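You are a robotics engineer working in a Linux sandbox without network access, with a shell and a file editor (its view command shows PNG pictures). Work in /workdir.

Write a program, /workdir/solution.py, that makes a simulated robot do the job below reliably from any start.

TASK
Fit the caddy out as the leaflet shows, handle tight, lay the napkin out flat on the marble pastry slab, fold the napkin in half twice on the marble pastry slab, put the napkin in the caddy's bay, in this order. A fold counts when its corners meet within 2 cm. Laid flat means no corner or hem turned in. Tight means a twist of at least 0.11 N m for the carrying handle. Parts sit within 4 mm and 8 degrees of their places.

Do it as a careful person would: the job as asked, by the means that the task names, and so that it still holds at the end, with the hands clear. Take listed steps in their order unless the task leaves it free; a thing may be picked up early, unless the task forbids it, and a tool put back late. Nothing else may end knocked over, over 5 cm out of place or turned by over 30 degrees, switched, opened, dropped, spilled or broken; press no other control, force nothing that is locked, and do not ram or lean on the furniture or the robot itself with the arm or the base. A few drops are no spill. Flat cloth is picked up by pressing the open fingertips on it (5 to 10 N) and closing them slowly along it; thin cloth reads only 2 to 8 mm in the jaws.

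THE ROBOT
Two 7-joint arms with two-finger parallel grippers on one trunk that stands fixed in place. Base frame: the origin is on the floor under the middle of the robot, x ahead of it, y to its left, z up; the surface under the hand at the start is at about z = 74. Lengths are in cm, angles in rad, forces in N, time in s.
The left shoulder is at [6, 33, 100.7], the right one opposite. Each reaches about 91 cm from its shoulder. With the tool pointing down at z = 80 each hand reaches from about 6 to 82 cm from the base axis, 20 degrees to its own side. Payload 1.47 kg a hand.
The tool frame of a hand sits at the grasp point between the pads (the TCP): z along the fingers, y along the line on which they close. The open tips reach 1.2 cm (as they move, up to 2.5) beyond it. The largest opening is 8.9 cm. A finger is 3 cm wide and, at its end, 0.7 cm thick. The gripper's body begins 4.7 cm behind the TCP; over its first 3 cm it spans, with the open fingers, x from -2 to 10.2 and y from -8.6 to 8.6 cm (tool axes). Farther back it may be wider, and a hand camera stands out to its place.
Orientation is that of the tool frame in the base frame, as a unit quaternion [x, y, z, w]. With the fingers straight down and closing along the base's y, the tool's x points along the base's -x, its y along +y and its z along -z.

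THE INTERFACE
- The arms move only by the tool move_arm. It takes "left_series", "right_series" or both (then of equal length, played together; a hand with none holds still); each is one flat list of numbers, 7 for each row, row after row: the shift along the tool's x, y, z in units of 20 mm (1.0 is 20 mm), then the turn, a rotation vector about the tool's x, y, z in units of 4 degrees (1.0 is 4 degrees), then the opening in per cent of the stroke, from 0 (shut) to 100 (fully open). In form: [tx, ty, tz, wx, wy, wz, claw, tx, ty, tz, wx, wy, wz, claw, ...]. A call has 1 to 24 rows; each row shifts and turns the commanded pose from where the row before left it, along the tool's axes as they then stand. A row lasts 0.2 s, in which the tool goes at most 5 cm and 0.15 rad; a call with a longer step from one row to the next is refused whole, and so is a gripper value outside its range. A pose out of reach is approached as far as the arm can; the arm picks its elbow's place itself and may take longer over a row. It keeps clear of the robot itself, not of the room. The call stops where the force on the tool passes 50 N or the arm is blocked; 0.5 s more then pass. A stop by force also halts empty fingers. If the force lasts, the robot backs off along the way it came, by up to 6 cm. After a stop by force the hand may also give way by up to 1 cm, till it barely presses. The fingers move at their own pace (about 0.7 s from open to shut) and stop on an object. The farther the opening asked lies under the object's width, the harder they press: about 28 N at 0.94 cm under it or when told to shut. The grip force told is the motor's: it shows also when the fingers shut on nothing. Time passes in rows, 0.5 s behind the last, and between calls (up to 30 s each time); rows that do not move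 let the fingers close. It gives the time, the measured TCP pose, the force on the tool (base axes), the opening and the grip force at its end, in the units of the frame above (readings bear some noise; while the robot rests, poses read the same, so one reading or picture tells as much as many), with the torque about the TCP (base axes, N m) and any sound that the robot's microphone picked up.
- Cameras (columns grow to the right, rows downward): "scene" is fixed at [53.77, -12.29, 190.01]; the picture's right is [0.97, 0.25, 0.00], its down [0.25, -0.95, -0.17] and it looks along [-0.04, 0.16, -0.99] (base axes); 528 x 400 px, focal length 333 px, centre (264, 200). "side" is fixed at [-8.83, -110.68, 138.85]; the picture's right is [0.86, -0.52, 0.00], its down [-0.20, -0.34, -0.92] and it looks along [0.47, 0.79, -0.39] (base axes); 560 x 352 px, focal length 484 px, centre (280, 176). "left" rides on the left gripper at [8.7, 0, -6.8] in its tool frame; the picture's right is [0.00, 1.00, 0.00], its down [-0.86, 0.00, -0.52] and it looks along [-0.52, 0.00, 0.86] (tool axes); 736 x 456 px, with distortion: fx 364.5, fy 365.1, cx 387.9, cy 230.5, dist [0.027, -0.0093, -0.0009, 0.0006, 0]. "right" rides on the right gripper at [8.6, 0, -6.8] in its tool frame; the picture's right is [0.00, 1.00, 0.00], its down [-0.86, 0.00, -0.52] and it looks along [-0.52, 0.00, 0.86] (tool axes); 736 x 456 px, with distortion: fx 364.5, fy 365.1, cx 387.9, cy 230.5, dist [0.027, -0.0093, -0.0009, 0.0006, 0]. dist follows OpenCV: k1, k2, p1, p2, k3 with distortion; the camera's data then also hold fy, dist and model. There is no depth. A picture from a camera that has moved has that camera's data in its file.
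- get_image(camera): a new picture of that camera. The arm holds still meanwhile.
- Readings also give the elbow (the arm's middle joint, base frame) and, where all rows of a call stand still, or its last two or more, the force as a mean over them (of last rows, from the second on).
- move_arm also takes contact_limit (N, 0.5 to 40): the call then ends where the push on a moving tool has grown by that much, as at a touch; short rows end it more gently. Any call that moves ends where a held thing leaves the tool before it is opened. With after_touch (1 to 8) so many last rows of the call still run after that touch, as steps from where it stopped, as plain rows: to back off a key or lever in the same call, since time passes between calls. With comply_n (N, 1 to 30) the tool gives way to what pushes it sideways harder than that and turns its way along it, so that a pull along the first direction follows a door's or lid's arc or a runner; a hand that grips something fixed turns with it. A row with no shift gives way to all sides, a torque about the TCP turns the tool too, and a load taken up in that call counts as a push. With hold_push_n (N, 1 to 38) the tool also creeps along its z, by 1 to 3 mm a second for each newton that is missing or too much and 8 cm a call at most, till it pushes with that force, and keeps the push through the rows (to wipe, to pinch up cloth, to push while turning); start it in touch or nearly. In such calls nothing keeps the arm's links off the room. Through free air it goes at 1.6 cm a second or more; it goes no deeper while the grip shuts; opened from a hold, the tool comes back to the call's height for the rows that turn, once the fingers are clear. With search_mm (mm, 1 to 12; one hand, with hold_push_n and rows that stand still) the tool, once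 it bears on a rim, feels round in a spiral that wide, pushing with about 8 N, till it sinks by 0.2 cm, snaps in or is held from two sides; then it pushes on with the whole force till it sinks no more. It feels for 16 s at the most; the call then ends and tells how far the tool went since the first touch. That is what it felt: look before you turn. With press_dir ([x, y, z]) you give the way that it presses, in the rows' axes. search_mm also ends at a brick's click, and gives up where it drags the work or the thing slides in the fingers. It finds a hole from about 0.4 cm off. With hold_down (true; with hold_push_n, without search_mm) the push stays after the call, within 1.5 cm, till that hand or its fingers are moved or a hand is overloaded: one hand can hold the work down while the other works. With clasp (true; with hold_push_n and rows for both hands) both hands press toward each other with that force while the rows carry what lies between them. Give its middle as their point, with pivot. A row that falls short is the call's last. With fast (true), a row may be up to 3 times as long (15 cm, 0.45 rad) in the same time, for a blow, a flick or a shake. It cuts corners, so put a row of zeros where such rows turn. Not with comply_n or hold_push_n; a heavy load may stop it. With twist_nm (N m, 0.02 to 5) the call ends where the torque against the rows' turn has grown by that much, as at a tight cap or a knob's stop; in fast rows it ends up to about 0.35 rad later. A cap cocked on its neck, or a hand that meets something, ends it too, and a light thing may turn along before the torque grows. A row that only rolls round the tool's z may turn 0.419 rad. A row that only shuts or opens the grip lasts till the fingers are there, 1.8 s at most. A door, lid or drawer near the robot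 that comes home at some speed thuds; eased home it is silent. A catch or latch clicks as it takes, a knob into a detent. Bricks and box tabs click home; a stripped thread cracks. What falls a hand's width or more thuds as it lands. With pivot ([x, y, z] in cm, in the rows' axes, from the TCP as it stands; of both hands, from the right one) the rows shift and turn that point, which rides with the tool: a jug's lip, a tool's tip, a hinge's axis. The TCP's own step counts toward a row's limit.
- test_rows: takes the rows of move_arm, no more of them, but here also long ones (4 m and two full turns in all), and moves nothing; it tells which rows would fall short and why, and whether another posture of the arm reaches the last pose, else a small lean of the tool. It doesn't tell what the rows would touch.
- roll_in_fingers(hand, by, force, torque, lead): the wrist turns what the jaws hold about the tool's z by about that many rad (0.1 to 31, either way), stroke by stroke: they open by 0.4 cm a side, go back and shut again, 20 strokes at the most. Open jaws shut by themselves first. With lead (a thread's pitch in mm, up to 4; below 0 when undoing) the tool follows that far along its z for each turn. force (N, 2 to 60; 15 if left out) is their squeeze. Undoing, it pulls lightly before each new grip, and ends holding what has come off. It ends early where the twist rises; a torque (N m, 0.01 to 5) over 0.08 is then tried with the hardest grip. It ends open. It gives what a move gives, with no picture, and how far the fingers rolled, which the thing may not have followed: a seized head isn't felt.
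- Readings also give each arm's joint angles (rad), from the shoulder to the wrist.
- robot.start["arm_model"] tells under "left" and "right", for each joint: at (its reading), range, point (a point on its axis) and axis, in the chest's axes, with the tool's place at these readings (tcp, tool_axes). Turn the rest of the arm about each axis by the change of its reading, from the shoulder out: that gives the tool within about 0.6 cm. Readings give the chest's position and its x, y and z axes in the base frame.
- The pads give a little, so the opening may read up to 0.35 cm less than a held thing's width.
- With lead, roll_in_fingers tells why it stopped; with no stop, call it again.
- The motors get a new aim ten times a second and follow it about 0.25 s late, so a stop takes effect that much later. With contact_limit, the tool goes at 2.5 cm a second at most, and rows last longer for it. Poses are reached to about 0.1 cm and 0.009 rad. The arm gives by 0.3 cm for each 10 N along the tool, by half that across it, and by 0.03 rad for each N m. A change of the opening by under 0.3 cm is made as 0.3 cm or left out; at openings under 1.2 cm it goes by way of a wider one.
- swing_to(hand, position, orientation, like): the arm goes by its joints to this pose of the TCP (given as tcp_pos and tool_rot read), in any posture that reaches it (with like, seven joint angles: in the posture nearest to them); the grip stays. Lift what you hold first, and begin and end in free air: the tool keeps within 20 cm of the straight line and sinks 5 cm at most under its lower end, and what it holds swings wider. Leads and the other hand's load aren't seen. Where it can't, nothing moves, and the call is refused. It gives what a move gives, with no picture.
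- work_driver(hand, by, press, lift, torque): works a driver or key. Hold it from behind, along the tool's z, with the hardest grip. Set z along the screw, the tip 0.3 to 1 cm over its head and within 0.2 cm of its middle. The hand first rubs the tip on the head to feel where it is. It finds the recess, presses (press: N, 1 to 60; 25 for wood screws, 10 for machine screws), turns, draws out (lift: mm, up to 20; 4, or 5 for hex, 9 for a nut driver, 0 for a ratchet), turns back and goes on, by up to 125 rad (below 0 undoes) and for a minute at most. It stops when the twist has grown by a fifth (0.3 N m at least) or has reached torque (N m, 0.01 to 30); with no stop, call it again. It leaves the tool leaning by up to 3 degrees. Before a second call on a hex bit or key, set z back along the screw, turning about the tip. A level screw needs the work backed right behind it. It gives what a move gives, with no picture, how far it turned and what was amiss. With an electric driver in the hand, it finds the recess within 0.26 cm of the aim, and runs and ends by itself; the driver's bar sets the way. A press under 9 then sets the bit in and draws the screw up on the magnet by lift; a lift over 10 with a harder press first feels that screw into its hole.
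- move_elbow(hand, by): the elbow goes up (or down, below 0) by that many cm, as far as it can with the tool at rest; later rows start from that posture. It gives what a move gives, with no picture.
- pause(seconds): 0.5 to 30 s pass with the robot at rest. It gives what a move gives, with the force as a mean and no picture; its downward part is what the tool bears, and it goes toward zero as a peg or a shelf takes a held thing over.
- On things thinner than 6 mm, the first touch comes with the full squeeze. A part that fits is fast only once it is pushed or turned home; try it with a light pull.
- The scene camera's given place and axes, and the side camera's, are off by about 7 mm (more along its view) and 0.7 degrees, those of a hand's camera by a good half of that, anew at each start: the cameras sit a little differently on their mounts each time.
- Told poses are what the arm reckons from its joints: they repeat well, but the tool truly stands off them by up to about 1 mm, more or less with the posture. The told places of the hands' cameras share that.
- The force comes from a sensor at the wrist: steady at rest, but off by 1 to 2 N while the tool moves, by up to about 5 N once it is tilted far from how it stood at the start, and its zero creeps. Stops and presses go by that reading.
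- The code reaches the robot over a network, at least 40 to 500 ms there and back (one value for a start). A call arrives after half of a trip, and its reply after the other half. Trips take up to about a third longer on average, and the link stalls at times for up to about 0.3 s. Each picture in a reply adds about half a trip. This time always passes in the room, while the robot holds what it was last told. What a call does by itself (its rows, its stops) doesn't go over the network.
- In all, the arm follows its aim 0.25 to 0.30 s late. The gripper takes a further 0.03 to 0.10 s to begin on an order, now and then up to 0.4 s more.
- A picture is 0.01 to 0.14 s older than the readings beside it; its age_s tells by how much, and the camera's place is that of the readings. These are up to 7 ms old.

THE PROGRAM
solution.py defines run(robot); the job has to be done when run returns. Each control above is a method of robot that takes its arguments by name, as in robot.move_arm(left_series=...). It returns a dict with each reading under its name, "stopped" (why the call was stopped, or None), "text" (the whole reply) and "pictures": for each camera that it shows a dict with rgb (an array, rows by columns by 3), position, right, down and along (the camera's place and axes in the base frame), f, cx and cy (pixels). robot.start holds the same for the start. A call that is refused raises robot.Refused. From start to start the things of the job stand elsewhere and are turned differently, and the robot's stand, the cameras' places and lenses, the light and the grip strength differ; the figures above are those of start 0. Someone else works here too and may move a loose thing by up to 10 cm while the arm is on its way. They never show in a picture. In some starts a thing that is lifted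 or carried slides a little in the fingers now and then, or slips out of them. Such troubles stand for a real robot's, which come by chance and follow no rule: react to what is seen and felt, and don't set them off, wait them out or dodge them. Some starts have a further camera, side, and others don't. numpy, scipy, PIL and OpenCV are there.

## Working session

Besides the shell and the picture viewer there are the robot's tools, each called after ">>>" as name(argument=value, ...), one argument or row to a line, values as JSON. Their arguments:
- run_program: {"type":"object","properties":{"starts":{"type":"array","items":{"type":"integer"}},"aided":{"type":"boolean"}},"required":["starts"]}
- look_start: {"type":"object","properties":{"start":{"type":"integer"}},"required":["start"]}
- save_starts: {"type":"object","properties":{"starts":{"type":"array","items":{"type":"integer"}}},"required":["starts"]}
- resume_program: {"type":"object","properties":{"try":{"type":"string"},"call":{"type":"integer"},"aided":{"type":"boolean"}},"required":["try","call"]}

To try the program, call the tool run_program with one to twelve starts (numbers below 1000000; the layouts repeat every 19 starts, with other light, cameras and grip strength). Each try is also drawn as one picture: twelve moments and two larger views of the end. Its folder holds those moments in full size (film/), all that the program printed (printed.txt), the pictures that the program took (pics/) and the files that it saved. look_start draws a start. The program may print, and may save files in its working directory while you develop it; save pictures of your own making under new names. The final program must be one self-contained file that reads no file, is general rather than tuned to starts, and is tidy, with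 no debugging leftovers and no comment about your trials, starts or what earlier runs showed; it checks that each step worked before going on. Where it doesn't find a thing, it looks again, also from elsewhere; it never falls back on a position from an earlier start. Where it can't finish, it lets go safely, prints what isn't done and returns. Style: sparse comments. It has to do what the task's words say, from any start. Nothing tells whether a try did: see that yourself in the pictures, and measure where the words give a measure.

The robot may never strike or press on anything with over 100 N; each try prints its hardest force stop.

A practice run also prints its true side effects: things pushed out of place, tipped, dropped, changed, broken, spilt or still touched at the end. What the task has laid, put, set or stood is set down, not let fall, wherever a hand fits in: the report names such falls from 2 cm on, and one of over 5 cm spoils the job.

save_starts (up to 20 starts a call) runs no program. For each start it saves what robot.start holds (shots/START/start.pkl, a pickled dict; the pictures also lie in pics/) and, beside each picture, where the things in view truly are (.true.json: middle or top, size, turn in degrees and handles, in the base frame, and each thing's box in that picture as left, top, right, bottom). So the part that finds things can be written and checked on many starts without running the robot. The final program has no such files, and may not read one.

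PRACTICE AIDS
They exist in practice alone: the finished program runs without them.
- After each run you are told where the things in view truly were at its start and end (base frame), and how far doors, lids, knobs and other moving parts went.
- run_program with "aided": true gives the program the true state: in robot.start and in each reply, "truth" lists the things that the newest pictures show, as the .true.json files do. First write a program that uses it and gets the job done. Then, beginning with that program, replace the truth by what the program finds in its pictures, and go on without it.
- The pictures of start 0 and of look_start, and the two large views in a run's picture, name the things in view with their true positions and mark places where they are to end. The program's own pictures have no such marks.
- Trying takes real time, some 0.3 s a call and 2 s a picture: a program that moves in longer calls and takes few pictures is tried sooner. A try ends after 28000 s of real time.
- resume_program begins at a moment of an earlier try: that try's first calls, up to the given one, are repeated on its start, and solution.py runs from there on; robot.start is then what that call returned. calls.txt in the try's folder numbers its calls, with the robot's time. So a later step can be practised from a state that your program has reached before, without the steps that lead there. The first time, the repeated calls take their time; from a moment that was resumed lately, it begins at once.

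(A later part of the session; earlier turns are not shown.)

```bash
cd /workdir && cat src/parts_do.py src/dbg.py src/exp5.py; ls runs/ runs/008*
```

```text
# ---------------------------------------------------------------- fitting the caddy out

# For each part: how far above its foot the fingertips end, and its width there.
GRASPS = {"handle": (8.0, 2.6), "salt shaker": (3.0, 3.4), "pepper shaker": (3.0, 3.4),
          "toothpick holder": (2.7, 2.8), "mustard pot": (1.9, 4.4), "lid": (1.3, 1.05)}
DEPTHS = dict.fromkeys(HOLES, 1.2) | {"handle": 0.8, "lid": 0.6}
HOVER = 2.5
SURE = 0.55


def percent(width):
    return 100 * width / STROKE


class Fitter:
    """Puts the parts into the caddy with one hand, in the leaflet's order."""

    def __init__(self, rig, room, slab, views):
        self.rig, self.room, self.slab, self.hand = rig, room, slab, "left"
        self.places, self.seated = {}, set()
        self.find_caddy([view for view in views if view.hand])

    def free_holes(self):
        return [name for name in HOLES if name not in self.seated]

    def note_caddy(self, caddy, top):
        self.caddy, self.top = caddy, top
        width, length = CADDY
        for name, centre, size in (("row", (0, HOLE_ROW), (width, 5.8)), ("end", (0, 0.4 - length / 2), (width, 0.8)),
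                                   ("side", (width / 2 - 0.4, 0), (0.8, length)),
                                   ("other side", (0.4 - width / 2, 0), (0.8, length))):
            self.room.add("caddy " + name, Rect(caddy.world(centre), caddy.angle, size), top)
        for name in self.seated:
            self.note(name, self.seat(name))

    def note(self, name, place):
        shape, self.places[name] = SHAPES[name], place
        middle, lean = place.along(shape.height / 2), math.sin(place.tilt)
        self.room.add(name, Rect(middle, bearing(place.axis), (shape.height * lean, 0)),
                      max(place.along(shape.height)[2], place.foot[2]) + shape.radius * lean, shape.radius)

    def seat(self, name):
        if name == "lid":
            return Place(self.seat("mustard pot").along(SHAPES["mustard pot"].height - DEPTHS[name]))
        return Place(at(self.caddy.world((HOLES[name][0], HOLE_ROW)), self.top - DEPTHS[name]))

    def reach(self, pose, front=None, skip=(), grip=None):
        front = finger_shape(max(self.rig.width(self.hand), STROKE * (grip or 0) / 100)) if front is None else front
        self.room.travel(self.hand, pose, front, self.rig.table + CADDY_TOP, skip, grip)

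    def view_from(self, spot, height, offset):
        self.reach(self.rig.over(self.hand, spot, height, offset))
        return self.rig.look(self.hand)

    def find_caddy(self, views):
        for shift in ((0, 40), (10, 25), (-5, 55), None):
            found = find_caddy(views, self.rig.table, self.free_holes())
            log(self.rig, 'caddy', find_caddy.info, found and (found[0].centre, np.degrees(found[0].angle), found[1]), TRUTH.get('table caddy'))
            if found:
                return self.note_caddy(*found)
            if shift:
                views = [self.view_from(self.slab.centre + shift, 48, (-6, 0))]
        raise Failed("the caddy was not found")

    def search(self, names, spot):
        """Looks at a spot from three sides and notes those of the parts that are there."""
        rig = self.rig
        views = [self.view_from(spot, 43, offset) for offset in ((-4, -22), (12, 0), (-2, 20))]
        grid = Grid(spot, 36, 0.5, rig.table)
        allowed = self.room.distance(grid.points, [name for name in self.room.boxes if "leaflet" not in name]) > 1
        for name in names:
            shape, floors = SHAPES[name], rig.table + np.array([0, 1, 1.7])
            place = shape.search(views, grid, allowed, floors, (0,))
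            if place.score < 0.72:
                other = shape.search(views, grid, allowed, floors, (0.5, np.pi / 2))
                log(rig, ' other', other.foot, other.axis, other.info)
                place = other if other.tilt > 0.2 and other.score > place.score + 0.03 else place
            log(rig, 'found', NPIC[0], name, place.foot, place.axis, place.info, 'ERR', err(name, place))
            if place.score > SURE:
                self.note(name, place)

    def locate(self, name):
        aside = self.caddy.centre + 20 * unit(self.caddy.centre - self.slab.centre)
        for spot in (aside, self.caddy.centre, aside + (0, 15), aside + (12, 0)):
            if name not in self.places:
                self.search([other for other in SHAPES if other not in self.places], spot)
        if name not in self.places:
            raise Failed(f"the {name} was not found")
        return self.places[name]

    def best_pose(self, name, feet, turns, held, front, floor, cost=0.0):
        """Of the poses that put a held part's foot at these places, turned so, the one with most room."""
        rig, hand = self.rig, self.hand
        axes = turns @ held[1].T
        positions = feet - axes @ held[0]
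        margin = np.minimum(self.room.margins(hand, positions, axes, front, [name], floor),
                            self.room.margins(hand, positions + 6 * UP, axes, front, [name]))
        wrist = np.array([wrap(split(r)[1] - rig.outward(hand, p)) for p, r in zip(positions, axes)])
        margin = np.minimum(margin, 10 * (WRIST_RANGE - abs(wrist)))
        merit = np.minimum(margin, 0.3) * 8 + np.minimum(margin, 1.5) - cost - 0.03 * abs(wrist - rig.wrist(hand))
        best = np.argmax(merit)
        return merit[best], margin[best], (positions[best], axes[best])

    def setting(self, name, held, foot, floor):
        """The best pose to set a held part upright at a place."""
        turns = turn(np.outer(np.radians(np.arange(0, 360, 7.5)), UP))
        return self.best_pose(name, foot, turns, held, finger_shape(GRASPS[name][1] + 0.9), floor)

    def grasp(self, name, place):
        """The best pose to take a part at, and how wide to open for it."""
        height, width = GRASPS[name]
        lowest = min(place.foot[2], place.along(SHAPES[name].height)[2]) - SHAPES[name].radius * math.sin(place.tilt)
        spins = bearing(place.axis) + np.radians(np.arange(0, 360, 10))
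        turns, options = turn(swing(UP, place.axis)) @ turn(np.outer(spins, UP)), []
        for cock in (0, 0.2, -0.2, 0.35, -0.35, 0.55, 0.7, -0.55, -0.7):
            frame = tool(0, cock).T
            held = tip_length(width) * UP - frame @ (height * UP), frame
            fits = self.setting(name, held, self.seat(name).foot, self.top)[1] > 0.3
            for gap in (1.8, 1.0):
                options.append((*self.best_pose(name, place.foot, turns, held, finger_shape(width + gap), lowest,
                                                2 * abs(cock) + 0.8 * (not fits) + 0.5 * (gap < 1.5)), width + gap))
        _, margin, pose, opening = max(options, key=lambda option: option[0])
        log(self.rig, ' grasp', margin, pose[0], split(pose[1]), opening)
        if margin < -0.3:
            raise Failed(f"there is no room to take the {name}")
        return pose, opening

    def forget(self, name):
        self.places.pop(name, None)
        self.room.boxes.pop(name, None)
        self.seated.discard(name)

    def take(self, name):
        """Grips a part where a last look shows it; gives its place, or None if that failed."""
        rig, hand, shape = self.rig, self.hand, SHAPES[name]
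        for _ in range(3):
            before = self.locate(name)
            (position, axes), opening = self.grasp(name, before)
            back = UP * (shape.height - GRASPS[name][0] + 3.0 if before.tilt < 1 else 6.0)
            self.reach((position + back, axes), grip=percent(opening))
            view = rig.look(hand)
            upright = before.tilt < 0.05
            place = shape.refine([view], shape.nearby([view], before, np.eye(3)[:2], 0.5),
                                 (0.5, 0.25, 0.002 if upright else 0.08), (12, 8, 5, 3))
            log(rig, 'close', NPIC[0], name, place.foot - before.foot, place.axis, place.info, 'ERR', err(name, place))
            if place.score < SURE:
                self.forget(name)
                continue
            self.note(name, place)
            if norm(place.foot - before.foot) > 1.0:
                continue
            change = turn(swing(before.axis, place.axis))
            position, axes = place.foot + change @ (position - before.foot), change @ axes
            rig.go(hand, (position + back - 1.5 * UP, axes))
            touched = rig.go(hand, (position, axes), step=0.6, contact_limit=4)
            if touched and rig.pose(hand)[0][2] > position[2] + 0.6:
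                return None
            rig.go(hand, (None, None, 0))
            log(rig, ' shut', rig.width(hand), touched, rig.force(hand), rig.pose(hand)[0] - position)
            return place if self.holds(name) else None
        return None

    def holds(self, name):
        return abs(self.rig.width(self.hand) - GRASPS[name][1] + 0.1) < 0.55

    def held(self, place):
        """A part's foot and axes as seen from the tool."""
        position, axes = self.rig.pose(self.hand)
        return axes.T @ (place.foot - position), axes.T @ turn(swing(UP, place.axis))

    def placed(self, held):
        position, axes = self.rig.pose(self.hand)
        return Place(position + axes @ held[0], axes @ held[1][:, 2])

    def carry(self, name, held, pose):
        shape = SHAPES[name]
        load = [(*(held[0] + z * held[1][:, 2]), shape.radius) for z in np.arange(0, shape.height, 1.5)]
        self.reach(pose, np.concatenate([finger_shape(GRASPS[name][1]), load]), [name])

    def inspect(self, name, held):
        """Looks at the held part and at where it goes; gives how it is held and the goal."""
        rig, shape = self.rig, SHAPES[name]
        view, expected = rig.look(self.hand), self.placed(held)
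        place = shape.refine([view], expected, (0.3, 0.3, 0.05), (16, 10, 6, 3.5))
        log(rig, 'held', NPIC[0], name, view.pose[1].T @ (place.foot - expected.foot), view.pose[1].T @ place.axis, place.info, rig.width(self.hand), 'ERR', err(name, place))
        ring = (np.array([ray(angle) for angle in np.arange(0, 6.3, 0.4)]) @ np.array(sideways(place.axis, UP)))
        for pair in zip(shape.profile, shape.profile[1:]):
            view.hide(np.concatenate([place.along(z) + (r + 0.12) * ring for z, r in pair]))
        caddy, top, share = fit_outline([view], self.caddy, self.top, lambda eye: caddy_edges(eye, self.free_holes()),
                                        (0.5, 0.02, 0.15), (12, 8, 5, 3))
        log(rig, ' caddy', caddy.centre - self.caddy.centre, np.degrees(caddy.angle - self.caddy.angle), top, share)
        self.note_caddy(caddy, top)
        goal = self.seat(name)
        if name == "lid":
            pot = SHAPES["mustard pot"].refine([view], self.seat("mustard pot"), (0.2, 0.03, 0.002), (8, 5, 3))
            log(rig, ' pot', pot.foot - goal.foot, pot.info, 'ERR', err('mustard pot', pot))
            goal = Place(at(pot.foot, goal.foot[2]))
        return self.held(place), goal

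    def lower(self, name, held, foot, depth):
        """Lowers the held part until it bears; gives how far above `foot` it ended."""
        rig, hand = self.rig, self.hand
        axes = turn(swing(self.placed(held).axis, UP)) @ rig.pose(hand)[1]
        position = foot - axes @ held[0]
        rig.move([{hand: (position + (depth + 0.7) * UP, axes), "step": 1.5}, {hand: (), "rows": 1}])
        rig.go(hand, (position - 0.8 * UP, axes), step=0.2, contact_limit=3)
        gap = self.placed(held).foot[2] - foot[2]
        log(rig, ' lowered', gap, rig.force(hand), self.placed(held).foot - foot)
        if gap > max(depth - 0.25, 0.3):
            rig.play({hand: [[0] * 7] * 3}, hold_push_n=6, search_mm=3, press_dir=list(axes.T @ -UP))
            gap = self.placed(held).foot[2] - foot[2]
            log(rig, ' searched', gap, rig.force(hand), self.placed(held).foot - foot, rig.state['text'][-300:])
        return gap

    def release(self, name):
        rig, hand = self.rig, self.hand
        rig.move([{hand: (None, None, percent(GRASPS[name][1] + 1.0)), "rows": 3}])
        rig.go(hand, (rig.pose(hand)[0] + (SHAPES[name].height - GRASPS[name][0] + 3.0) * UP,), step=2.5)

    def tighten(self):
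        rig, hand = self.rig, self.hand
        for _ in range(4):
            rig.call("roll_in_fingers", hand=hand, by=25, force=20, torque=0.16, lead=LEAD)
            log(rig, 'roll', rig.pose(hand)[0], rig.width(hand), rig.state['stopped'], [l for l in rig.state['text'].split('\n') if not l.startswith(('left_', 'right_', 'chest'))])
            if 'rose' in rig.state['text'] or 'tight' in rig.state['text']:
                break

    def put(self, name, place):
        rig, hand = self.rig, self.hand
        held = self.held(place)
        _, margin, pose = self.setting(name, held, self.seat(name).foot, self.top)
        if margin < 0.1:
            foot = at(self.caddy.world(BAY_CENTRE), self.top - BAY_DEPTH)
            _, margin, pose = self.setting(name, held, foot, foot[2])
            self.carry(name, held, (pose[0] + HOVER * UP, pose[1]))
            self.lower(name, held, foot, 0.8)
            self.note(name, Place(self.placed(held).foot))
            return self.release(name)
        log(rig, ' setting', margin, pose[0], split(pose[1]))
        self.carry(name, held, (pose[0] + (DEPTHS[name] + HOVER) * UP, pose[1]))
        held, goal = self.inspect(name, held)
        self.lower(name, held, goal.foot, DEPTHS[name])
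        if name == "handle":
            self.tighten()
        self.release(name)
        place = SHAPES[name].refine([rig.look(hand)], goal, (0.3, 0.3, 0.05), (12, 8, 5, 3))
        log(rig, 'seated', NPIC[0], name, place.foot - goal.foot, place.axis, place.info, 'ERR', err(name, place), 'GOAL', err(name, goal))
        self.seated.add(name)
        self.note(name, goal)

    def fit_out(self):
        for name in SHAPES:
            for _ in range(4):
                if name in self.seated:
                    break
                try:
                    place = self.take(name)
                    if place:
                        self.put(name, place)
                        continue
                except Halted as halt:
                    log(self.rig, 'HALT', halt)
                self.release(name)
                self.forget(name)
import pickle, time, traceback
T0 = time.time(); LOG = open('log.txt', 'w')
def fmt(x):
    if isinstance(x, (np.ndarray, float, np.floating)): return np.round(x, 2).tolist()
    if isinstance(x, (tuple, list)): return [fmt(y) for y in x]
    if isinstance(x, dict): return {k: fmt(y) for k, y in x.items() if k not in ('box', 'size', 'name')}
    return x
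def log(rig, *a):
    print('[%.0f/%.0f]' % (rig.state['time_s'], time.time() - T0), *[fmt(x) for x in a], file=LOG, flush=True)
TRUTH = {}
NPIC = [0]
def err(name, place):
    o = TRUTH.get({'handle': 'carrying handle', 'lid': 'mustard pot lid'}.get(name, name))
    return o and (place.along(SHAPES[name].height / 2) - o['centre'], o['tilt'])
def picture(self, camera):
    reply = self.robot.get_image(camera=camera)
    picture = reply["pictures"][camera]
    for o in reply.get('truth') or []: TRUTH[o['name']] = o
    args = (camera, self.pose(camera), self.width(camera)) if camera in HANDS else ()
    NPIC[0] += 1
    pic = dict(picture); pic['rgb'] = cv2.imencode('.png', np.asarray(pic['rgb']))[1]
    pickle.dump(dict(picture=pic, args=args, mount=self.mount.get(camera), white=self.white.get(camera), table=self.table, truth=reply.get('truth'), time=self.state['time_s']), open('view_%03d_%s.pkl' % (NPIC[0], camera), 'wb'))
    return picture
Rig.picture = picture
_call = Rig.call
def call(self, name, **kw):
    try: return _call(self, name, **kw)
    finally:
        for line in self.state['text'].split('\n'):
            if 'out of reach' in line or 'sound' in line or 'clear of' in line or ('stop' in line and 'as was asked' not in line and 'so far' not in line): log(self, '  !', line[:200])
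Rig.call = call
import random
LEAD = random.choice([1.0, 1.25, 1.5])
def run(robot):
    rig = Rig(robot); room = Room(rig)
    try:
        slab, views = survey(rig, room); log(rig, 'lead', LEAD, TRUTH.get('caddy leaflet'), TRUTH.get('marble pastry slab'))
        fitter = Fitter(rig, room, slab, views)
        fitter.fit_out()
        fitter.view_from(fitter.caddy.centre, 35, (0, 0))
    except Exception:
        log(rig, traceback.format_exc())
runs/:
002_start1
003_start20
004_start10
004_start12
004_start2
004_start3
004_start4
004_start6
005_start0
005_start1
005_start12
005_start14
005_start17
005_start18
005_start3
005_start4
005_start5
005_start6
005_start7
005_start9
006_start3
007_start0
007_start10
007_start11
007_start13
007_start15
007_start16
007_start17
007_start2
007_start3
007_start5
007_start8
007_start9
008_start0
008_start1
008_start10
008_start14
008_start15
008_start16
008_start18
008_start2
008_start4
008_start6
008_start7
008_start9

runs/008_start0:
calls.txt
film
film.png
log.txt
pics
printed.txt
solution.py
view_001_left.pkl
view_002_right.pkl
view_003_scene.pkl
view_004_left.pkl
view_005_right.pkl
view_006_left.pkl
view_007_left.pkl
view_008_right.pkl
view_009_right.pkl
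view_010_left.pkl
view_011_left.pkl
view_012_left.pkl
view_013_left.pkl
view_014_left.pkl
view_015_left.pkl
view_016_left.pkl
view_017_left.pkl
view_018_left.pkl
view_019_left.pkl
view_020_left.pkl
view_021_left.pkl
view_022_left.pkl
view_023_left.pkl
view_024_left.pkl
view_025_left.pkl
view_026_left.pkl
view_027_left.pkl
view_028_left.pkl
view_029_left.pkl
view_030_left.pkl
view_031_left.pkl

runs/008_start1:
calls.txt
film
film.png
log.txt
pics
printed.txt
solution.py
view_001_left.pkl
view_002_right.pkl
view_003_scene.pkl
view_004_left.pkl
view_005_right.pkl
view_006_left.pkl
view_007_left.pkl
view_008_right.pkl
view_009_right.pkl
view_010_left.pkl
view_011_left.pkl
view_012_left.pkl
view_013_left.pkl
view_014_left.pkl
view_015_left.pkl
view_016_left.pkl
view_017_left.pkl
view_018_left.pkl
view_019_left.pkl
view_020_left.pkl
view_021_left.pkl
view_022_left.pkl
view_023_left.pkl
view_024_left.pkl
view_025_left.pkl
view_026_left.pkl
view_027_left.pkl
view_028_left.pkl
view_029_left.pkl
view_030_left.pkl
view_031_left.pkl

runs/008_start10:
calls.txt
film
film.png
log.txt
pics
printed.txt
solution.py
view_001_left.pkl
view_002_right.pkl
view_003_scene.pkl
view_004_left.pkl
view_005_right.pkl
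view_006_left.pkl
view_007_left.pkl
view_008_right.pkl
view_009_right.pkl
view_010_left.pkl
view_011_left.pkl
view_012_left.pkl
view_013_left.pkl
view_014_left.pkl
view_015_left.pkl
view_016_left.pkl
view_017_left.pkl
view_018_left.pkl
view_019_left.pkl
view_020_left.pkl
view_021_left.pkl
view_022_left.pkl
view_023_left.pkl
view_024_left.pkl
view_025_left.pkl
view_026_left.pkl
view_027_left.pkl
view_028_left.pkl
view_029_left.pkl
view_030_left.pkl
view_031_left.pkl

runs/008_start14:
calls.txt
film
film.png
log.txt
pics
printed.txt
solution.py
view_001_left.pkl
view_002_right.pkl
view_003_scene.pkl
view_004_left.pkl
view_005_right.pkl
view_006_left.pkl
view_007_left.pkl
view_008_right.pkl
view_009_right.pkl
view_010_left.pkl
view_011_left.pkl
view_012_left.pkl
view_013_left.pkl
view_014_left.pkl
view_015_left.pkl
view_016_left.pkl
view_017_left.pkl
view_018_left.pkl
view_019_left.pkl
view_020_left.pkl
view_021_left.pkl
view_022_left.pkl
view_023_left.pkl
view_024_left.pkl
view_025_left.pkl
view_026_left.pkl
view_027_left.pkl
view_028_left.pkl
view_029_left.pkl
view_030_left.pkl
view_031_left.pkl
view_032_left.pkl
view_033_left.pkl
view_034_left.pkl
view_035_left.pkl
view_036_left.pkl
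view_037_left.pkl
view_038_left.pkl
view_039_left.pkl
view_040_left.pkl
view_041_left.pkl
view_042_left.pkl
view_043_left.pkl
view_044_left.pkl
view_045_left.pkl
view_046_left.pkl
view_047_left.pkl
view_048_left.pkl
view_049_left.pkl
view_050_left.pkl
view_051_left.pkl

runs/008_start15:
calls.txt
film
film.png
log.txt
pics
printed.txt
solution.py
view_001_left.pkl
view_002_right.pkl
view_003_scene.pkl
view_004_left.pkl
view_005_right.pkl
view_006_left.pkl
view_007_left.pkl
view_008_right.pkl
view_009_right.pkl
view_010_left.pkl
view_011_left.pkl
view_012_left.pkl
view_013_left.pkl
view_014_left.pkl
view_015_left.pkl
view_016_left.pkl
view_017_left.pkl
view_018_left.pkl
view_019_left.pkl
view_020_left.pkl
view_021_left.pkl
view_022_left.pkl
view_023_left.pkl
view_024_left.pkl
view_025_left.pkl
view_026_left.pkl
view_027_left.pkl
view_028_left.pkl
view_029_left.pkl
view_030_left.pkl
view_031_left.pkl

runs/008_start16:
calls.txt
film
film.png
log.txt
pics
printed.txt
solution.py
view_001_left.pkl
view_002_right.pkl
view_003_scene.pkl
view_004_left.pkl
view_005_right.pkl
view_006_left.pkl
view_007_left.pkl
view_008_right.pkl
view_009_right.pkl
view_010_left.pkl
view_011_left.pkl
view_012_left.pkl
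view_013_left.pkl
view_014_left.pkl
view_015_left.pkl
view_016_left.pkl
view_017_left.pkl
view_018_left.pkl
view_019_left.pkl
view_020_left.pkl
view_021_left.pkl
view_022_left.pkl
view_023_left.pkl
view_024_left.pkl
view_025_left.pkl
view_026_left.pkl
view_027_left.pkl
view_028_left.pkl
view_029_left.pkl
view_030_left.pkl
view_031_left.pkl

runs/008_start18:
calls.txt
film
film.png
log.txt
pics
printed.txt
solution.py
view_001_left.pkl
view_002_right.pkl
view_003_scene.pkl
view_004_left.pkl
view_005_right.pkl
view_006_left.pkl
view_007_left.pkl
view_008_right.pkl
view_009_right.pkl
view_010_left.pkl
view_011_left.pkl
view_012_left.pkl
view_013_left.pkl
view_014_left.pkl
view_015_left.pkl
view_016_left.pkl
view_017_left.pkl
view_018_left.pkl
view_019_left.pkl
view_020_left.pkl
view_021_left.pkl
view_022_left.pkl
view_023_left.pkl
view_024_left.pkl
view_025_left.pkl
view_026_left.pkl
view_027_left.pkl
view_028_left.pkl
view_029_left.pkl
view_030_left.pkl
view_031_left.pkl
view_032_left.pkl
view_033_left.pkl
view_034_left.pkl
view_035_left.pkl
view_036_left.pkl
view_037_left.pkl
view_038_left.pkl
view_039_left.pkl
view_040_left.pkl
view_041_left.pkl
view_042_left.pkl
view_043_left.pkl
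view_044_left.pkl
view_045_left.pkl

runs/008_start2:
calls.txt
film
film.png
log.txt
pics
printed.txt
solution.py
view_001_left.pkl
view_002_right.pkl
view_003_scene.pkl
view_004_left.pkl
view_005_right.pkl
view_006_left.pkl
view_007_left.pkl
view_008_right.pkl
view_009_right.pkl
view_010_left.pkl
view_011_left.pkl
view_012_left.pkl
view_013_left.pkl
view_014_left.pkl
view_015_left.pkl
view_016_left.pkl
view_017_left.pkl
view_018_left.pkl
view_019_left.pkl
view_020_left.pkl
view_021_left.pkl
view_022_left.pkl
view_023_left.pkl
view_024_left.pkl
view_025_left.pkl
view_026_left.pkl
view_027_left.pkl
view_028_left.pkl
view_029_left.pkl
view_030_left.pkl
view_031_left.pkl

runs/008_start4:
calls.txt
film
film.png
log.txt
pics
printed.txt
solution.py
view_001_left.pkl
view_002_right.pkl
view_003_scene.pkl
view_004_left.pkl
view_005_right.pkl
view_006_left.pkl
view_007_left.pkl
view_008_right.pkl
view_009_right.pkl
view_010_left.pkl
view_011_left.pkl
view_012_left.pkl
view_013_left.pkl
view_014_left.pkl
view_015_left.pkl
view_016_left.pkl
view_017_left.pkl
view_018_left.pkl
view_019_left.pkl
view_020_left.pkl
view_021_left.pkl
view_022_left.pkl
view_023_left.pkl
view_024_left.pkl
view_025_left.pkl
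view_026_left.pkl
view_027_left.pkl
view_028_left.pkl
view_029_left.pkl
view_030_left.pkl
view_031_left.pkl
view_032_left.pkl
view_033_left.pkl
view_034_left.pkl
view_035_left.pkl
view_036_left.pkl
view_037_left.pkl
view_038_left.pkl
view_039_left.pkl
view_040_left.pkl
view_041_left.pkl
view_042_left.pkl
view_043_left.pkl
view_044_left.pkl
view_045_left.pkl
view_046_left.pkl
view_047_left.pkl
view_048_left.pkl
view_049_left.pkl
view_050_left.pkl
view_051_left.pkl
view_052_left.pkl
view_053_left.pkl
view_054_left.pkl
view_055_left.pkl
view_056_left.pkl
view_057_left.pkl
view_058_left.pkl
view_059_left.pkl

runs/008_start6:
calls.txt
film
film.png
log.txt
pics
printed.txt
solution.py
view_001_left.pkl
view_002_right.pkl
view_003_scene.pkl
view_004_left.pkl
view_005_right.pkl
view_006_left.pkl
view_007_left.pkl
view_008_right.pkl
view_009_right.pkl
view_010_left.pkl
view_011_left.pkl
view_012_left.pkl
view_013_left.pkl
view_014_left.pkl
view_015_left.pkl
view_016_left.pkl
view_017_left.pkl
view_018_left.pkl
view_019_left.pkl
view_020_left.pkl
view_021_left.pkl
view_022_left.pkl
view_023_left.pkl
view_024_left.pkl
view_025_left.pkl
view_026_left.pkl
view_027_left.pkl
view_028_left.pkl
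view_029_left.pkl
view_030_left.pkl

runs/008_start7:
calls.txt
film
film.png
log.txt
pics
printed.txt
solution.py
view_001_left.pkl
view_002_right.pkl
view_003_scene.pkl
view_004_left.pkl
view_005_right.pkl
view_006_left.pkl
view_007_left.pkl
view_008_right.pkl
view_009_right.pkl
view_010_left.pkl
view_011_left.pkl
view_012_left.pkl
view_013_left.pkl
view_014_left.pkl
view_015_left.pkl
view_016_left.pkl
view_017_left.pkl
view_018_left.pkl
view_019_left.pkl
view_020_left.pkl
view_021_left.pkl
view_022_left.pkl
view_023_left.pkl
view_024_left.pkl
view_025_left.pkl
view_026_left.pkl
view_027_left.pkl
view_028_left.pkl
view_029_left.pkl
view_030_left.pkl
view_031_left.pkl

runs/008_start9:
calls.txt
film
film.png
log.txt
pics
printed.txt
solution.py
view_001_left.pkl
view_002_right.pkl
view_003_scene.pkl
view_004_left.pkl
view_005_right.pkl
view_006_left.pkl
view_007_left.pkl
view_008_right.pkl
view_009_right.pkl
view_010_left.pkl
view_011_left.pkl
view_012_left.pkl
view_013_left.pkl
view_014_left.pkl
view_015_left.pkl
view_016_left.pkl
view_017_left.pkl
view_018_left.pkl
view_019_left.pkl
view_020_left.pkl
view_021_left.pkl
view_022_left.pkl
view_023_left.pkl
view_024_left.pkl
view_025_left.pkl
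view_026_left.pkl
view_027_left.pkl
view_028_left.pkl
view_029_left.pkl
view_030_left.pkl
view_031_left.pkl
```

```bash
cd /workdir/runs && for s in 15 18; do echo == $s; cut -c1-330 008_start$s/log.txt; done
```

```text
== 15
[42/66] survey [59.55, -24.36] 0.0 74.03 leaf [[83.65, 23.25], -6.02] 0.5400000214576721 {'left': [-0.15, 0.21, 0.54, 0.0, -0.0, 0.0], 'right': [-0.26, -0.03, -0.48, 0.0, -0.0, -0.0]} {'left': [247.25, 234.3000030517578, 229.99000549316406], 'right': [228.42999267578125, 215.0399932861328, 209.4199981689453], 'scene': [214.36999
[42/66] lead 1.25 None {'top': [59.5, -24.5, 74.0], 'yaw': 90.0}
[42/66] caddy [0.85, [0.47, 0.3, 0.96, 0.36]] [[53.57, 9.57], 93.51, 76.85] {'centre': [53.6, 9.5, 75.9], 'yaw': 94.0, 'tilt': 0, 'foot_top_z': [75.0, 76.8]}
[54/86] found 12 handle [63.82, 38.74, 75.83] [-0.0, 0.0, 1.0] [0.98, 0.76] ERR [[0.02, 0.04, 0.03], 0]
[54/86] found 12 salt shaker [47.29, 39.72, 74.94] [-0.0, -0.0, 1.0] [0.84, 0.94] ERR [[-0.01, 0.02, -0.06], 0]
[54/86] found 12 pepper shaker [66.34, 31.52, 74.93] [-0.0, -0.0, 1.0] [0.88, 0.87] ERR [[0.04, 0.02, -0.07], 0]
[54/87]  other [53.01, 27.4, 74.89] [-0.0, -0.01, 1.0] [0.67, 0.76]
[54/87] found 12 toothpick holder [53.02, 27.38, 74.95] [0.0, 0.0, 1.0] [0.68, 0.76] ERR [[0.02, -0.02, -0.05], 0]
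[54/87] found 12 mustard pot [54.78, 40.1, 75.04] [0.0, -0.0, 1.0] [0.69, 0.81] ERR [[-0.02, -0.0, 0.04], 0]
[54/87] found 12 lid [58.0, 32.33, 74.92] [-0.0, -0.0, 1.0] [0.85, 0.85] ERR [[0.0, -0.07, -0.03], 0]
[54/87]  grasp 3.84 [63.82, 38.74, 86.31] [[-0.0, -0.0, 0.0], -0.15] 4.4
[60/95] close 13 handle [0.11, 0.03, 0.17] [0.0, 0.0, 1.0] [0.94, 0.82] ERR [[0.13, 0.07, 0.2], 0]
[64/100]  shut 2.57 False [-0.11, -0.2, 0.71] [-0.07, 0.02, -0.06]
[64/100]  setting 7.16 [42.28, 8.37, 86.47] [[-0.0, -0.0, 0.0], -0.8]
[68/110] held 14 handle [0.08, 0.1, -0.29] [0.02, -0.01, -1.0] [0.82, 0.58] 2.57 ERR [[0.17, -0.15, 0.45], 1]
[68/110]  caddy [-0.08, 0.02] 0.14 76.76 0.87
[71/116]  lowered 0.84 [-0.6, -0.1, 1.0] [-0.01, -0.04, 0.84]
[84/145]  searched 0.83 [-0.33, 0.0, 5.53] [-0.63, -0.0, 0.83] 0.379, 2.337, -0.312, 1.225, 0.291]
right_elbow: [-8.01, -38.49, 126.41]
left joints allow a turn about the tool's z of: [2.793, -3.142]
the left tool went since the first touch: [-0.79, 0.01, -0.01]
chest position: [-0.0, -0.01, 100.7]
chest axes: [[1.0, 0.0, 0.0], [0.0, 1.0, 0.0], [0.0, 0.0, 1.0]]
[145/247] roll [41.17, 8.5, 86.51] 3.74 None ['time_s: 144.9', 'fingers rolled: 18.151', 'strokes: 7']
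[166/281]   ! stopped: the twist at the wrist rose to the torque asked for
[166/281] roll [41.06, 8.51, 86.52] 3.78 the twist at the wrist rose to the torque asked for ['time_s: 166.0', 'fingers rolled: 0.716', 'strokes: 2', 'stopped: the twist at the wrist rose to the torque asked for']
[170/287] seated 15 handle [-0.27, 0.23, -0.05] [0.03, -0.0, 1.0] [0.25, 0.59] ERR [[1.03, 0.02, -0.09], 0] GOAL [[1.15, -0.19, -0.04], 0]
[170/287]  grasp 2.15 [47.29, 39.72, 80.38] [[0.0, -0.0, 0.0], 0.83] 5.2
[174/294] close 16 salt shaker [0.02, 0.16, 0.13] [0.0, 0.0, 1.0] [0.91, 0.89] ERR [[0.0, 0.18, 0.07], 0]
[180/301]  shut 3.39 False [-0.01, -0.37, 0.26] [-0.01, -0.01, 0.1]
[180/301]  setting 1.9 [42.85, -1.18, 81.1] [[0.0, -0.0, 0.0], -0.47]
[184/311] held 17 salt shaker [-0.14, 0.02, -0.05] [0.01, -0.03, -1.0] [0.9, 0.51] 3.39 ERR [[0.01, -0.02, 0.08], 1]
[184/311]  caddy [0.04, 0.47] 0.6 76.62 0.26
[187/316]  lowered 1.45 [-0.2, -0.2, 0.1] [0.11, -0.03, 1.45]
[204/352]  searched 1.45 [-0.67, -0.47, 5.3] [0.44, 0.15, 1.45] 77, 2.337, -0.311, 1.225, 0.29]
right_elbow: [-8.01, -38.49, 126.41]
left joints allow a turn about the tool's z of: [4.014, -2.793]
the left tool went since the first touch: [0.36, 0.2, 0.0]
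chest position: [-0.01, -0.01, 100.7]
chest axes: [[1.0, 0.0, 0.0001], [0.0, 1.0, 0.0], [-0.0001, 0.0, 1.0]]
[208/361] seated 18 salt shaker [0.4, -0.02, 0.25] [-0.06, -0.04, 1.0] [0.25, -0.08] ERR [[24.89, 2.23, 72.66], 90] GOAL [[24.71, 2.37, 72.42], 90]
[208/361]  grasp 2.03 [66.34, 31.52, 80.37] [[0.0, -0.0, 0.0], 0.83] 5.2
[213/368] close 19 pepper shaker [-0.06, 0.05, 0.0] [0.0, 0.0, 1.0] [0.82, 0.79] ERR [[-0.02, 0.07, -0.07], 0]
[218/377]  shut 3.35 False [-0.43, -0.28, 0.48] [0.04, 0.01, -0.03]
[218/377]  setting 1.69 [42.64, 3.87, 80.84] [[-0.0, 0.01, 0.0], -1.26]
[224/389] held 20 pepper shaker [-0.07, 0.1, -0.12] [0.01, -0.0, -1.0] [0.85, 0.03] 3.35 ERR [[-0.03, -0.06, 0.04], 0]
[224/389]  caddy [-0.04, -0.12] 0.3 76.71 0.47
[226/394]  lowered 1.34 [-0.4, -0.1, 0.4] [0.04, -0.02, 1.34]
[244/437]  searched 1.35 [-0.83, -0.09, 5.38] [-0.08, -0.46, 1.35] 1, -0.377, 2.337, -0.309, 1.225, 0.29]
right_elbow: [-8.01, -38.49, 126.41]
left joints allow a turn about the tool's z of: [3.142, -3.665]
the left tool went since the first touch: [-0.2, -0.4, 0.0]
chest position: [-0.0, -0.01, 100.7]
chest axes: [[1.0, 0.0, 0.0], [0.0, 1.0, 0.0], [0.0, 0.0, 1.0]]
[247/444] seated 21 pepper shaker [0.1, -0.06, -0.14] [0.01, 0.02, 1.0] [0.32, -0.11] ERR [[29.5, -10.28, 72.37], 90] GOAL [[29.35, -10.27, 72.51], 90]
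[247/444]  grasp 1.72 [53.02, 27.38, 80.12] [[-0.0, 0.0, 0.0], -0.63] 4.6
[252/452] close 22 toothpick holder [-0.07, 0.03, -0.15] [0.0, -0.0, 1.0] [0.78, 0.63] ERR [[-0.05, 0.1, -0.2], 0]
[256/458]  shut 2.77 False [-0.3, -0.15, 0.22] [0.05, 0.01, -0.09]
[256/458]  setting 1.23 [41.89, 12.92, 80.6] [[0.01, -0.01, 0.0], 1.33]
[261/471] held 23 toothpick holder [0.11, -0.17, 0.03] [0.02, 0.01, -1.0] [0.71, 0.26] 2.77 ERR [[-0.08, 0.08, -0.24], 0]
[261/471]  caddy [0.18, 0.33] 1.38 76.79 0.27
[265/477]  lowered 0.98 [-0.4, 0.1, 0.7] [-0.01, -0.02, 0.98]
[282/522]  searched 0.96 [-0.94, -0.02, 5.95] [0.41, 0.04, 0.96]  2.339, -0.309, 1.223, 0.29]
right_elbow: [-8.01, -38.49, 126.41]
left joints allow a turn about the tool's z of: [5.061, -1.047]
the left tool went since the first touch: [0.38, 0.04, -0.01]
chest position: [-0.01, -0.01, 100.7]
chest axes: [[1.0, 0.0, 0.0001], [0.0, 1.0, 0.0], [-0.0001, 0.0, 1.0]]
[286/529] seated 24 toothpick holder [0.32, -0.22, 0.18] [-0.02, -0.01, 1.0] [0.59, 0.34] ERR [[-0.2, -0.21, -1.04], 0] GOAL [[-0.47, 0.02, -1.21], 0]
[286/529]  grasp 2.59 [54.78, 40.1, 79.29] [[0.0, 0.0, -0.0], 2.07] 6.2
[290/537] close 25 mustard pot [-0.12, 0.15, -0.05] [0.0, 0.0, 1.0] [0.7, 0.72] ERR [[-0.14, 0.14, -0.01], 0]
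[295/544]  shut 4.25 False [-0.3, -0.25, 0.46] [-0.04, 0.03, -0.05]
[295/544]  setting 0.73 [41.44, 18.43, 79.79] [[0.0, 0.0, -0.0], 1.67]
[299/554] held 26 mustard pot [-0.03, -0.1, -0.2] [0.05, -0.01, -1.0] [0.91, 0.44] 4.25 ERR [[-0.08, 0.23, 0.18], 0]
[299/554]  caddy [-0.09, -0.17] -0.94 76.72 0.52
[302/560]  lowered 1.56 [-0.2, -0.1, 0.5] [0.05, 0.05, 1.56]
[319/612]  searched 1.52 [-0.65, -0.18, 5.78] [0.1, -0.35, 1.52] 2.339, -0.309, 1.223, 0.288]
right_elbow: [-8.01, -38.4, 126.41]
left joints allow a turn about the tool's z of: [5.236, -0.873]
the left tool went since the first touch: [0.01, -0.34, -0.04]
chest position: [-0.01, -0.01, 100.7]
chest axes: [[1.0, 0.0, 0.0001], [0.0, 1.0, 0.0], [-0.0001, 0.0, 1.0]]
[323/621] seated 27 mustard pot [-0.15, -0.39, 0.17] [0.01, 0.1, 1.0] [0.66, 0.24] ERR [[0.58, 0.04, -0.52], 23] GOAL [[0.71, 0.22, -0.68], 23]
[323/621]  grasp 1.7 [58.0, 32.33, 78.72] [[0.0, -0.0, 0.0], 2.04] 2.85
[328/628] close 28 lid [-0.09, 0.16, 0.05] [-0.0, -0.0, 1.0] [0.84, 0.81] ERR [[-0.09, 0.09, 0.02], 0]
[331/634]  shut 1.36 False [-0.46, -0.11, 0.43] [0.03, -0.01, -0.06]
[331/634]  setting 0.6 [41.53, 18.4, 82.85] [[0.0, 0.0, -0.0], 1.64]
[336/645] held 29 lid [0.1, -0.09, -0.01] [-0.02, -0.01, -1.0] [0.77, 0.42] 1.36 ERR [[-0.09, 0.17, -0.01], 0]
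[336/645]  caddy [0.11, 0.04] -0.05 76.74 0.7
[336/645]  pot [-0.17, -0.0, -3.6] [0.33, 0.01] ERR [[0.66, 0.26, -0.66], 23]
[338/651]  lowered 1.9 [-0.3, 0.3, 1.4] [0.18, -0.09, 1.9]
[355/693]  searched 1.8 [-0.63, -0.03, 6.08] [0.02, 0.13, 1.8]  2.339, -0.309, 1.223, 0.288]
right_elbow: [-8.01, -38.4, 126.41]
left joints allow a turn about the tool's z of: [5.061, -1.047]
the left tool went since the first touch: [-0.11, 0.22, -0.1]
chest position: [-0.01, -0.01, 100.7]
chest axes: [[1.0, 0.0, 0.0001], [0.0, 1.0, 0.0], [-0.0001, 0.0, 1.0]]
[359/701] seated 30 lid [-0.34, 0.13, 0.21] [0.02, 0.01, 1.0] [0.48, 0.47] ERR [[1.65, 0.51, -0.2], 21] GOAL [[1.96, 0.36, -0.41], 21]
== 18
[44/60] survey [54.48, -19.59] 0.0 74.01 leaf [[83.12, 19.43], -15.14] 0.4099999964237213 {'left': [-0.11, -0.29, -0.37, 0.0, 0.0, -0.01], 'right': [0.21, -0.02, 0.32, 0.0, 0.0, 0.0]} {'left': [235.94000244140625, 225.72999572753906, 217.8699951171875], 'right': [205.1300048828125, 200.8300018310547, 197.7899932861328], 'scene':
[44/60] lead 1.25 None {'top': [54.5, -19.5, 74.0], 'yaw': 90.0}
[44/60] caddy [0.88, [0.97, 0.32, 0.34, 0.37]] [[48.44, 17.81], -89.95, 76.79] {'centre': [48.5, 18.0, 75.9], 'yaw': -90.0, 'tilt': 0, 'foot_top_z': [75.0, 76.8]}
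[55/77] found 12 handle [58.95, 42.62, 75.55] [-0.0, 0.0, 1.0] [0.83, 0.74] ERR [[-0.05, -0.08, -0.25], 0]
[55/77] found 12 salt shaker [41.25, 44.68, 74.77] [-0.0, 0.0, 1.0] [0.87, 0.94] ERR [[-0.05, -0.22, -0.23], 0]
[55/78] found 12 pepper shaker [34.23, 43.31, 74.87] [0.0, 0.0, 1.0] [0.86, 0.89] ERR [[-0.07, -0.29, -0.13], 0]
[55/78]  other [29.94, 42.4, 76.04] [0.95, 0.27, 0.13] [0.34, 0.09]
[55/78] found 12 toothpick holder [45.91, 34.05, 75.03] [0.0, 0.0, 1.0] [0.68, 0.62] ERR [[0.01, -0.25, 0.03], 0]
[55/79]  other [64.67, 34.38, 75.36] [-0.28, 0.9, 0.35] [0.59, 0.71]
[55/79] found 12 mustard pot [64.67, 34.38, 75.36] [-0.28, 0.9, 0.35] [0.59, 0.71] ERR [[-0.42, 0.36, -0.71], 29]
[55/79] found 12 lid [52.97, 36.26, 74.99] [-0.0, 0.0, 1.0] [0.84, 0.88] ERR [[-0.03, -0.24, 0.04], 0]
[55/79]  grasp 5.12 [58.95, 42.62, 86.03] [[-0.0, -0.0, 0.0], -0.03] 4.4
[62/88] close 13 handle [0.05, 0.11, 0.22] [-0.0, 0.0, 1.0] [0.88, 0.79] ERR [[-0.0, 0.04, -0.02], 0]
[67/97]  shut 2.6 False [-0.09, 0.06, 0.52] [0.08, -0.09, 0.05]
[67/97]  setting 6.47 [59.77, 18.26, 86.53] [[0.0, -0.0, 0.0], -0.42]
[72/106] held 14 handle [-0.09, 0.08, 0.21] [0.0, -0.01, -1.0] [0.95, 0.35] 2.6 ERR [[-0.11, 0.16, -0.26], 0]
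[72/106]  caddy [-0.0, 0.08] 0.21 76.55 0.95
[75/114]  lowered 0.3 [0.2, -0.1, 0.4] [-0.0, -0.06, 0.3]
[139/217] roll [59.8, 18.39, 86.43] 3.84 None ['time_s: 139.2', 'fingers rolled: 18.326', 'strokes: 7']
[160/242]   ! stopped: the twist at the wrist rose to the torque asked for
[160/242] roll [59.78, 18.39, 86.45] 3.84 the twist at the wrist rose to the torque asked for ['time_s: 159.8', 'fingers rolled: 0.175', 'strokes: 2', 'stopped: the twist at the wrist rose to the torque asked for']
[163/248] seated 15 handle [0.14, -0.21, 0.26] [-0.0, 0.01, 1.0] [0.91, 0.3] ERR [[0.07, 0.03, 0.02], 0] GOAL [[-0.07, 0.2, -0.25], 0]
[163/248]  grasp 3.56 [41.25, 44.68, 80.22] [[-0.0, -0.0, 0.0], 0.3] 5.2
[167/254] close 16 salt shaker [0.1, 0.25, 0.25] [0.0, 0.0, 1.0] [0.86, 0.89] ERR [[0.05, 0.03, 0.02], 0]
[172/261]  shut 3.4 False [0.16, -0.15, 0.14] [0.01, -0.02, 0.01]
[172/261]  setting 1.62 [59.68, 28.0, 80.8] [[0.0, -0.0, 0.0], -0.49]
[176/269] held 17 salt shaker [-0.08, -0.01, -0.01] [0.01, -0.0, -1.0] [0.91, 0.5] 3.4 ERR [[0.03, 0.08, -0.03], 0]
[176/269]  caddy [0.13, -0.02] -0.17 76.72 0.96
[180/276]  lowered 0.07 [-0.3, -0.1, 0.5] [0.0, -0.01, 0.07]
[184/282] seated 18 salt shaker [-0.18, -0.01, 0.08] [0.04, -0.01, 1.0] [0.82, 0.58] ERR [[-0.12, 0.01, 0.0], 0] GOAL [[-0.05, 0.07, -0.08], 0]
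[184/282]  grasp 3.56 [34.23, 43.31, 80.31] [[-0.0, 0.0, 0.0], -0.02] 5.2
[188/288] close 19 pepper shaker [0.05, 0.24, 0.13] [0.0, 0.0, 1.0] [0.71, 0.73] ERR [[-0.02, -0.05, 0.0], 0]
[192/295]  shut 3.36 False [0.16, 0.05, 0.33] [-0.04, -0.02, -0.05]
[192/295]  setting 1.59 [59.87, 23.16, 80.92] [[0.0, 0.0, -0.0], 1.29]
[197/304] held 20 pepper shaker [0.13, 0.04, -0.03] [0.01, -0.01, -1.0] [0.89, 0.35] 3.36 ERR [[0.0, 0.3, -0.06], 0]
[197/304]  caddy [-0.02, 0.07] 0.24 76.78 0.73
[201/311]  lowered 0.01 [-0.1, 0.1, 0.2] [0.05, -0.04, 0.01]
[205/319] seated 21 pepper shaker [0.06, -0.22, 0.07] [0.01, 0.04, 1.0] [0.8, 0.29] ERR [[-0.01, 0.12, 0.05], 0] GOAL [[-0.09, 0.22, -0.02], 0]
[205/320]  grasp 1.85 [45.91, 34.05, 80.2] [[-0.0, 0.0, 0.0], 1.45] 4.6
[208/325] close 22 toothpick holder [-0.02, 0.34, -0.13] [0.0, 0.0, 1.0] [0.73, 0.25] ERR [[-0.0, 0.09, -0.11], 0]
[220/344]  other [27.08, 42.17, 73.87] [0.34, -0.01, 0.94] [0.48, 0.05]
[220/344] found 25 toothpick holder [45.89, 34.09, 75.04] [0.0, 0.0, 1.0] [0.66, 0.61] ERR [[-0.01, -0.21, 0.04], 0]
[220/345]  grasp 1.6 [45.89, 34.09, 80.21] [[-0.0, 0.0, 0.0], -1.27] 4.6
[226/352] close 26 toothpick holder [-0.11, 0.27, -0.17] [0.0, -0.0, 1.0] [0.73, 0.47] ERR [[-0.12, 0.06, -0.13], 0]
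[230/358]  shut 2.8 False [0.04, 0.09, 0.3] [0.05, -0.02, -0.04]
[230/358]  setting 1.27 [59.9, 14.12, 80.72] [[-0.0, -0.0, 0.0], -1.67]
[234/367] held 27 toothpick holder [-0.16, 0.04, 0.14] [0.06, -0.01, -1.0] [0.71, 0.22] 2.8 ERR [[-0.04, 0.1, -0.34], 0]
[234/367]  caddy [-0.16, -0.0] 0.06 76.53 0.9
[239/375]  lowered 0.02 [0.2, 0.4, 0.5] [-0.01, 0.01, 0.02]
[242/382] seated 28 toothpick holder [-0.02, 0.15, 0.01] [-0.01, -0.06, 1.0] [0.64, 0.3] ERR [[-0.13, 0.23, -0.27], 0] GOAL [[-0.09, 0.26, -0.27], 0]
[242/382]  grasp 1.74 [63.49, 38.18, 76.83] [[-1.16, -0.36, 0.0], -1.27] 6.2
[247/389] close 29 mustard pot [0.87, -0.11, 0.4] [-0.45, 0.83, 0.34] [0.54, 0.57] ERR [[-0.01, 0.1, -0.34], 28]
[253/397]  shut 5.68 True [0.5, -0.12, 0.54] [0.06, -0.0, 0.24]
[268/427] found 32 mustard pot [20.02, 19.97, 74.05] [-0.0, 0.0, 1.0] [0.71, 0.73] ERR [[-18.78, -31.83, -30.65], 82]
[268/427]  grasp 2.35 [20.28, 19.59, 78.25] [[0.17, 0.11, -0.0], -0.98] 6.2
[274/438] close 33 mustard pot [0.26, 0.01, -0.16] [-0.0, 0.0, 1.0] [0.31, 0.02] ERR [[811.08, -1079.22, 6074.19], 32]
[285/457]  other [25.23, 12.25, 77.97] [0.81, -0.58, -0.02] [0.55, 0.17]
[285/457] found 36 mustard pot [25.23, 12.25, 77.97] [0.81, -0.58, -0.02] [0.55, 0.17] ERR [[817.74, -1088.18, 6076.13], 32]
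[297/477]  other [83.85, 46.3, 77.11] [-0.74, -0.67, 0.1] [0.52, 0.23]
[297/477] found 39 mustard pot [83.85, 46.3, 77.11] [-0.74, -0.67, 0.1] [0.52, 0.23] ERR [[873.11, -1054.31, 6075.51], 32]
[310/499]  other [36.5, 26.76, 77.23] [0.04, 1.0, -0.03] [0.55, 0.12]
[310/499] found 42 mustard pot [36.5, 26.76, 77.23] [0.04, 1.0, -0.03] [0.55, 0.12] ERR [[827.39, -1070.34, 6075.37], 32]
[322/520]  other [25.72, 25.59, 76.9] [0.79, -0.61, 0.0] [0.47, 0.12]
[322/520] found 45 mustard pot [25.72, 25.59, 76.9] [0.79, -0.61, 0.0] [0.47, 0.12] ERR [[818.18, -1074.89, 6075.1], 32]
[322/520] Traceback (most recent call last):
  File "solution.py", line 1200, in run
    fitter.fit_out()
    ~~~~~~~~~~~~~~^^
  File "solution.py", line 1150, in fit_out
    place = self.take(name)
  File "solution.py", line 1030, in take
    before = self.locate(name)
  File "solution.py", line 981, in locate
    raise Failed(f"the {name} was not found")
<run_path>.Failed: the mustard pot was not found
```

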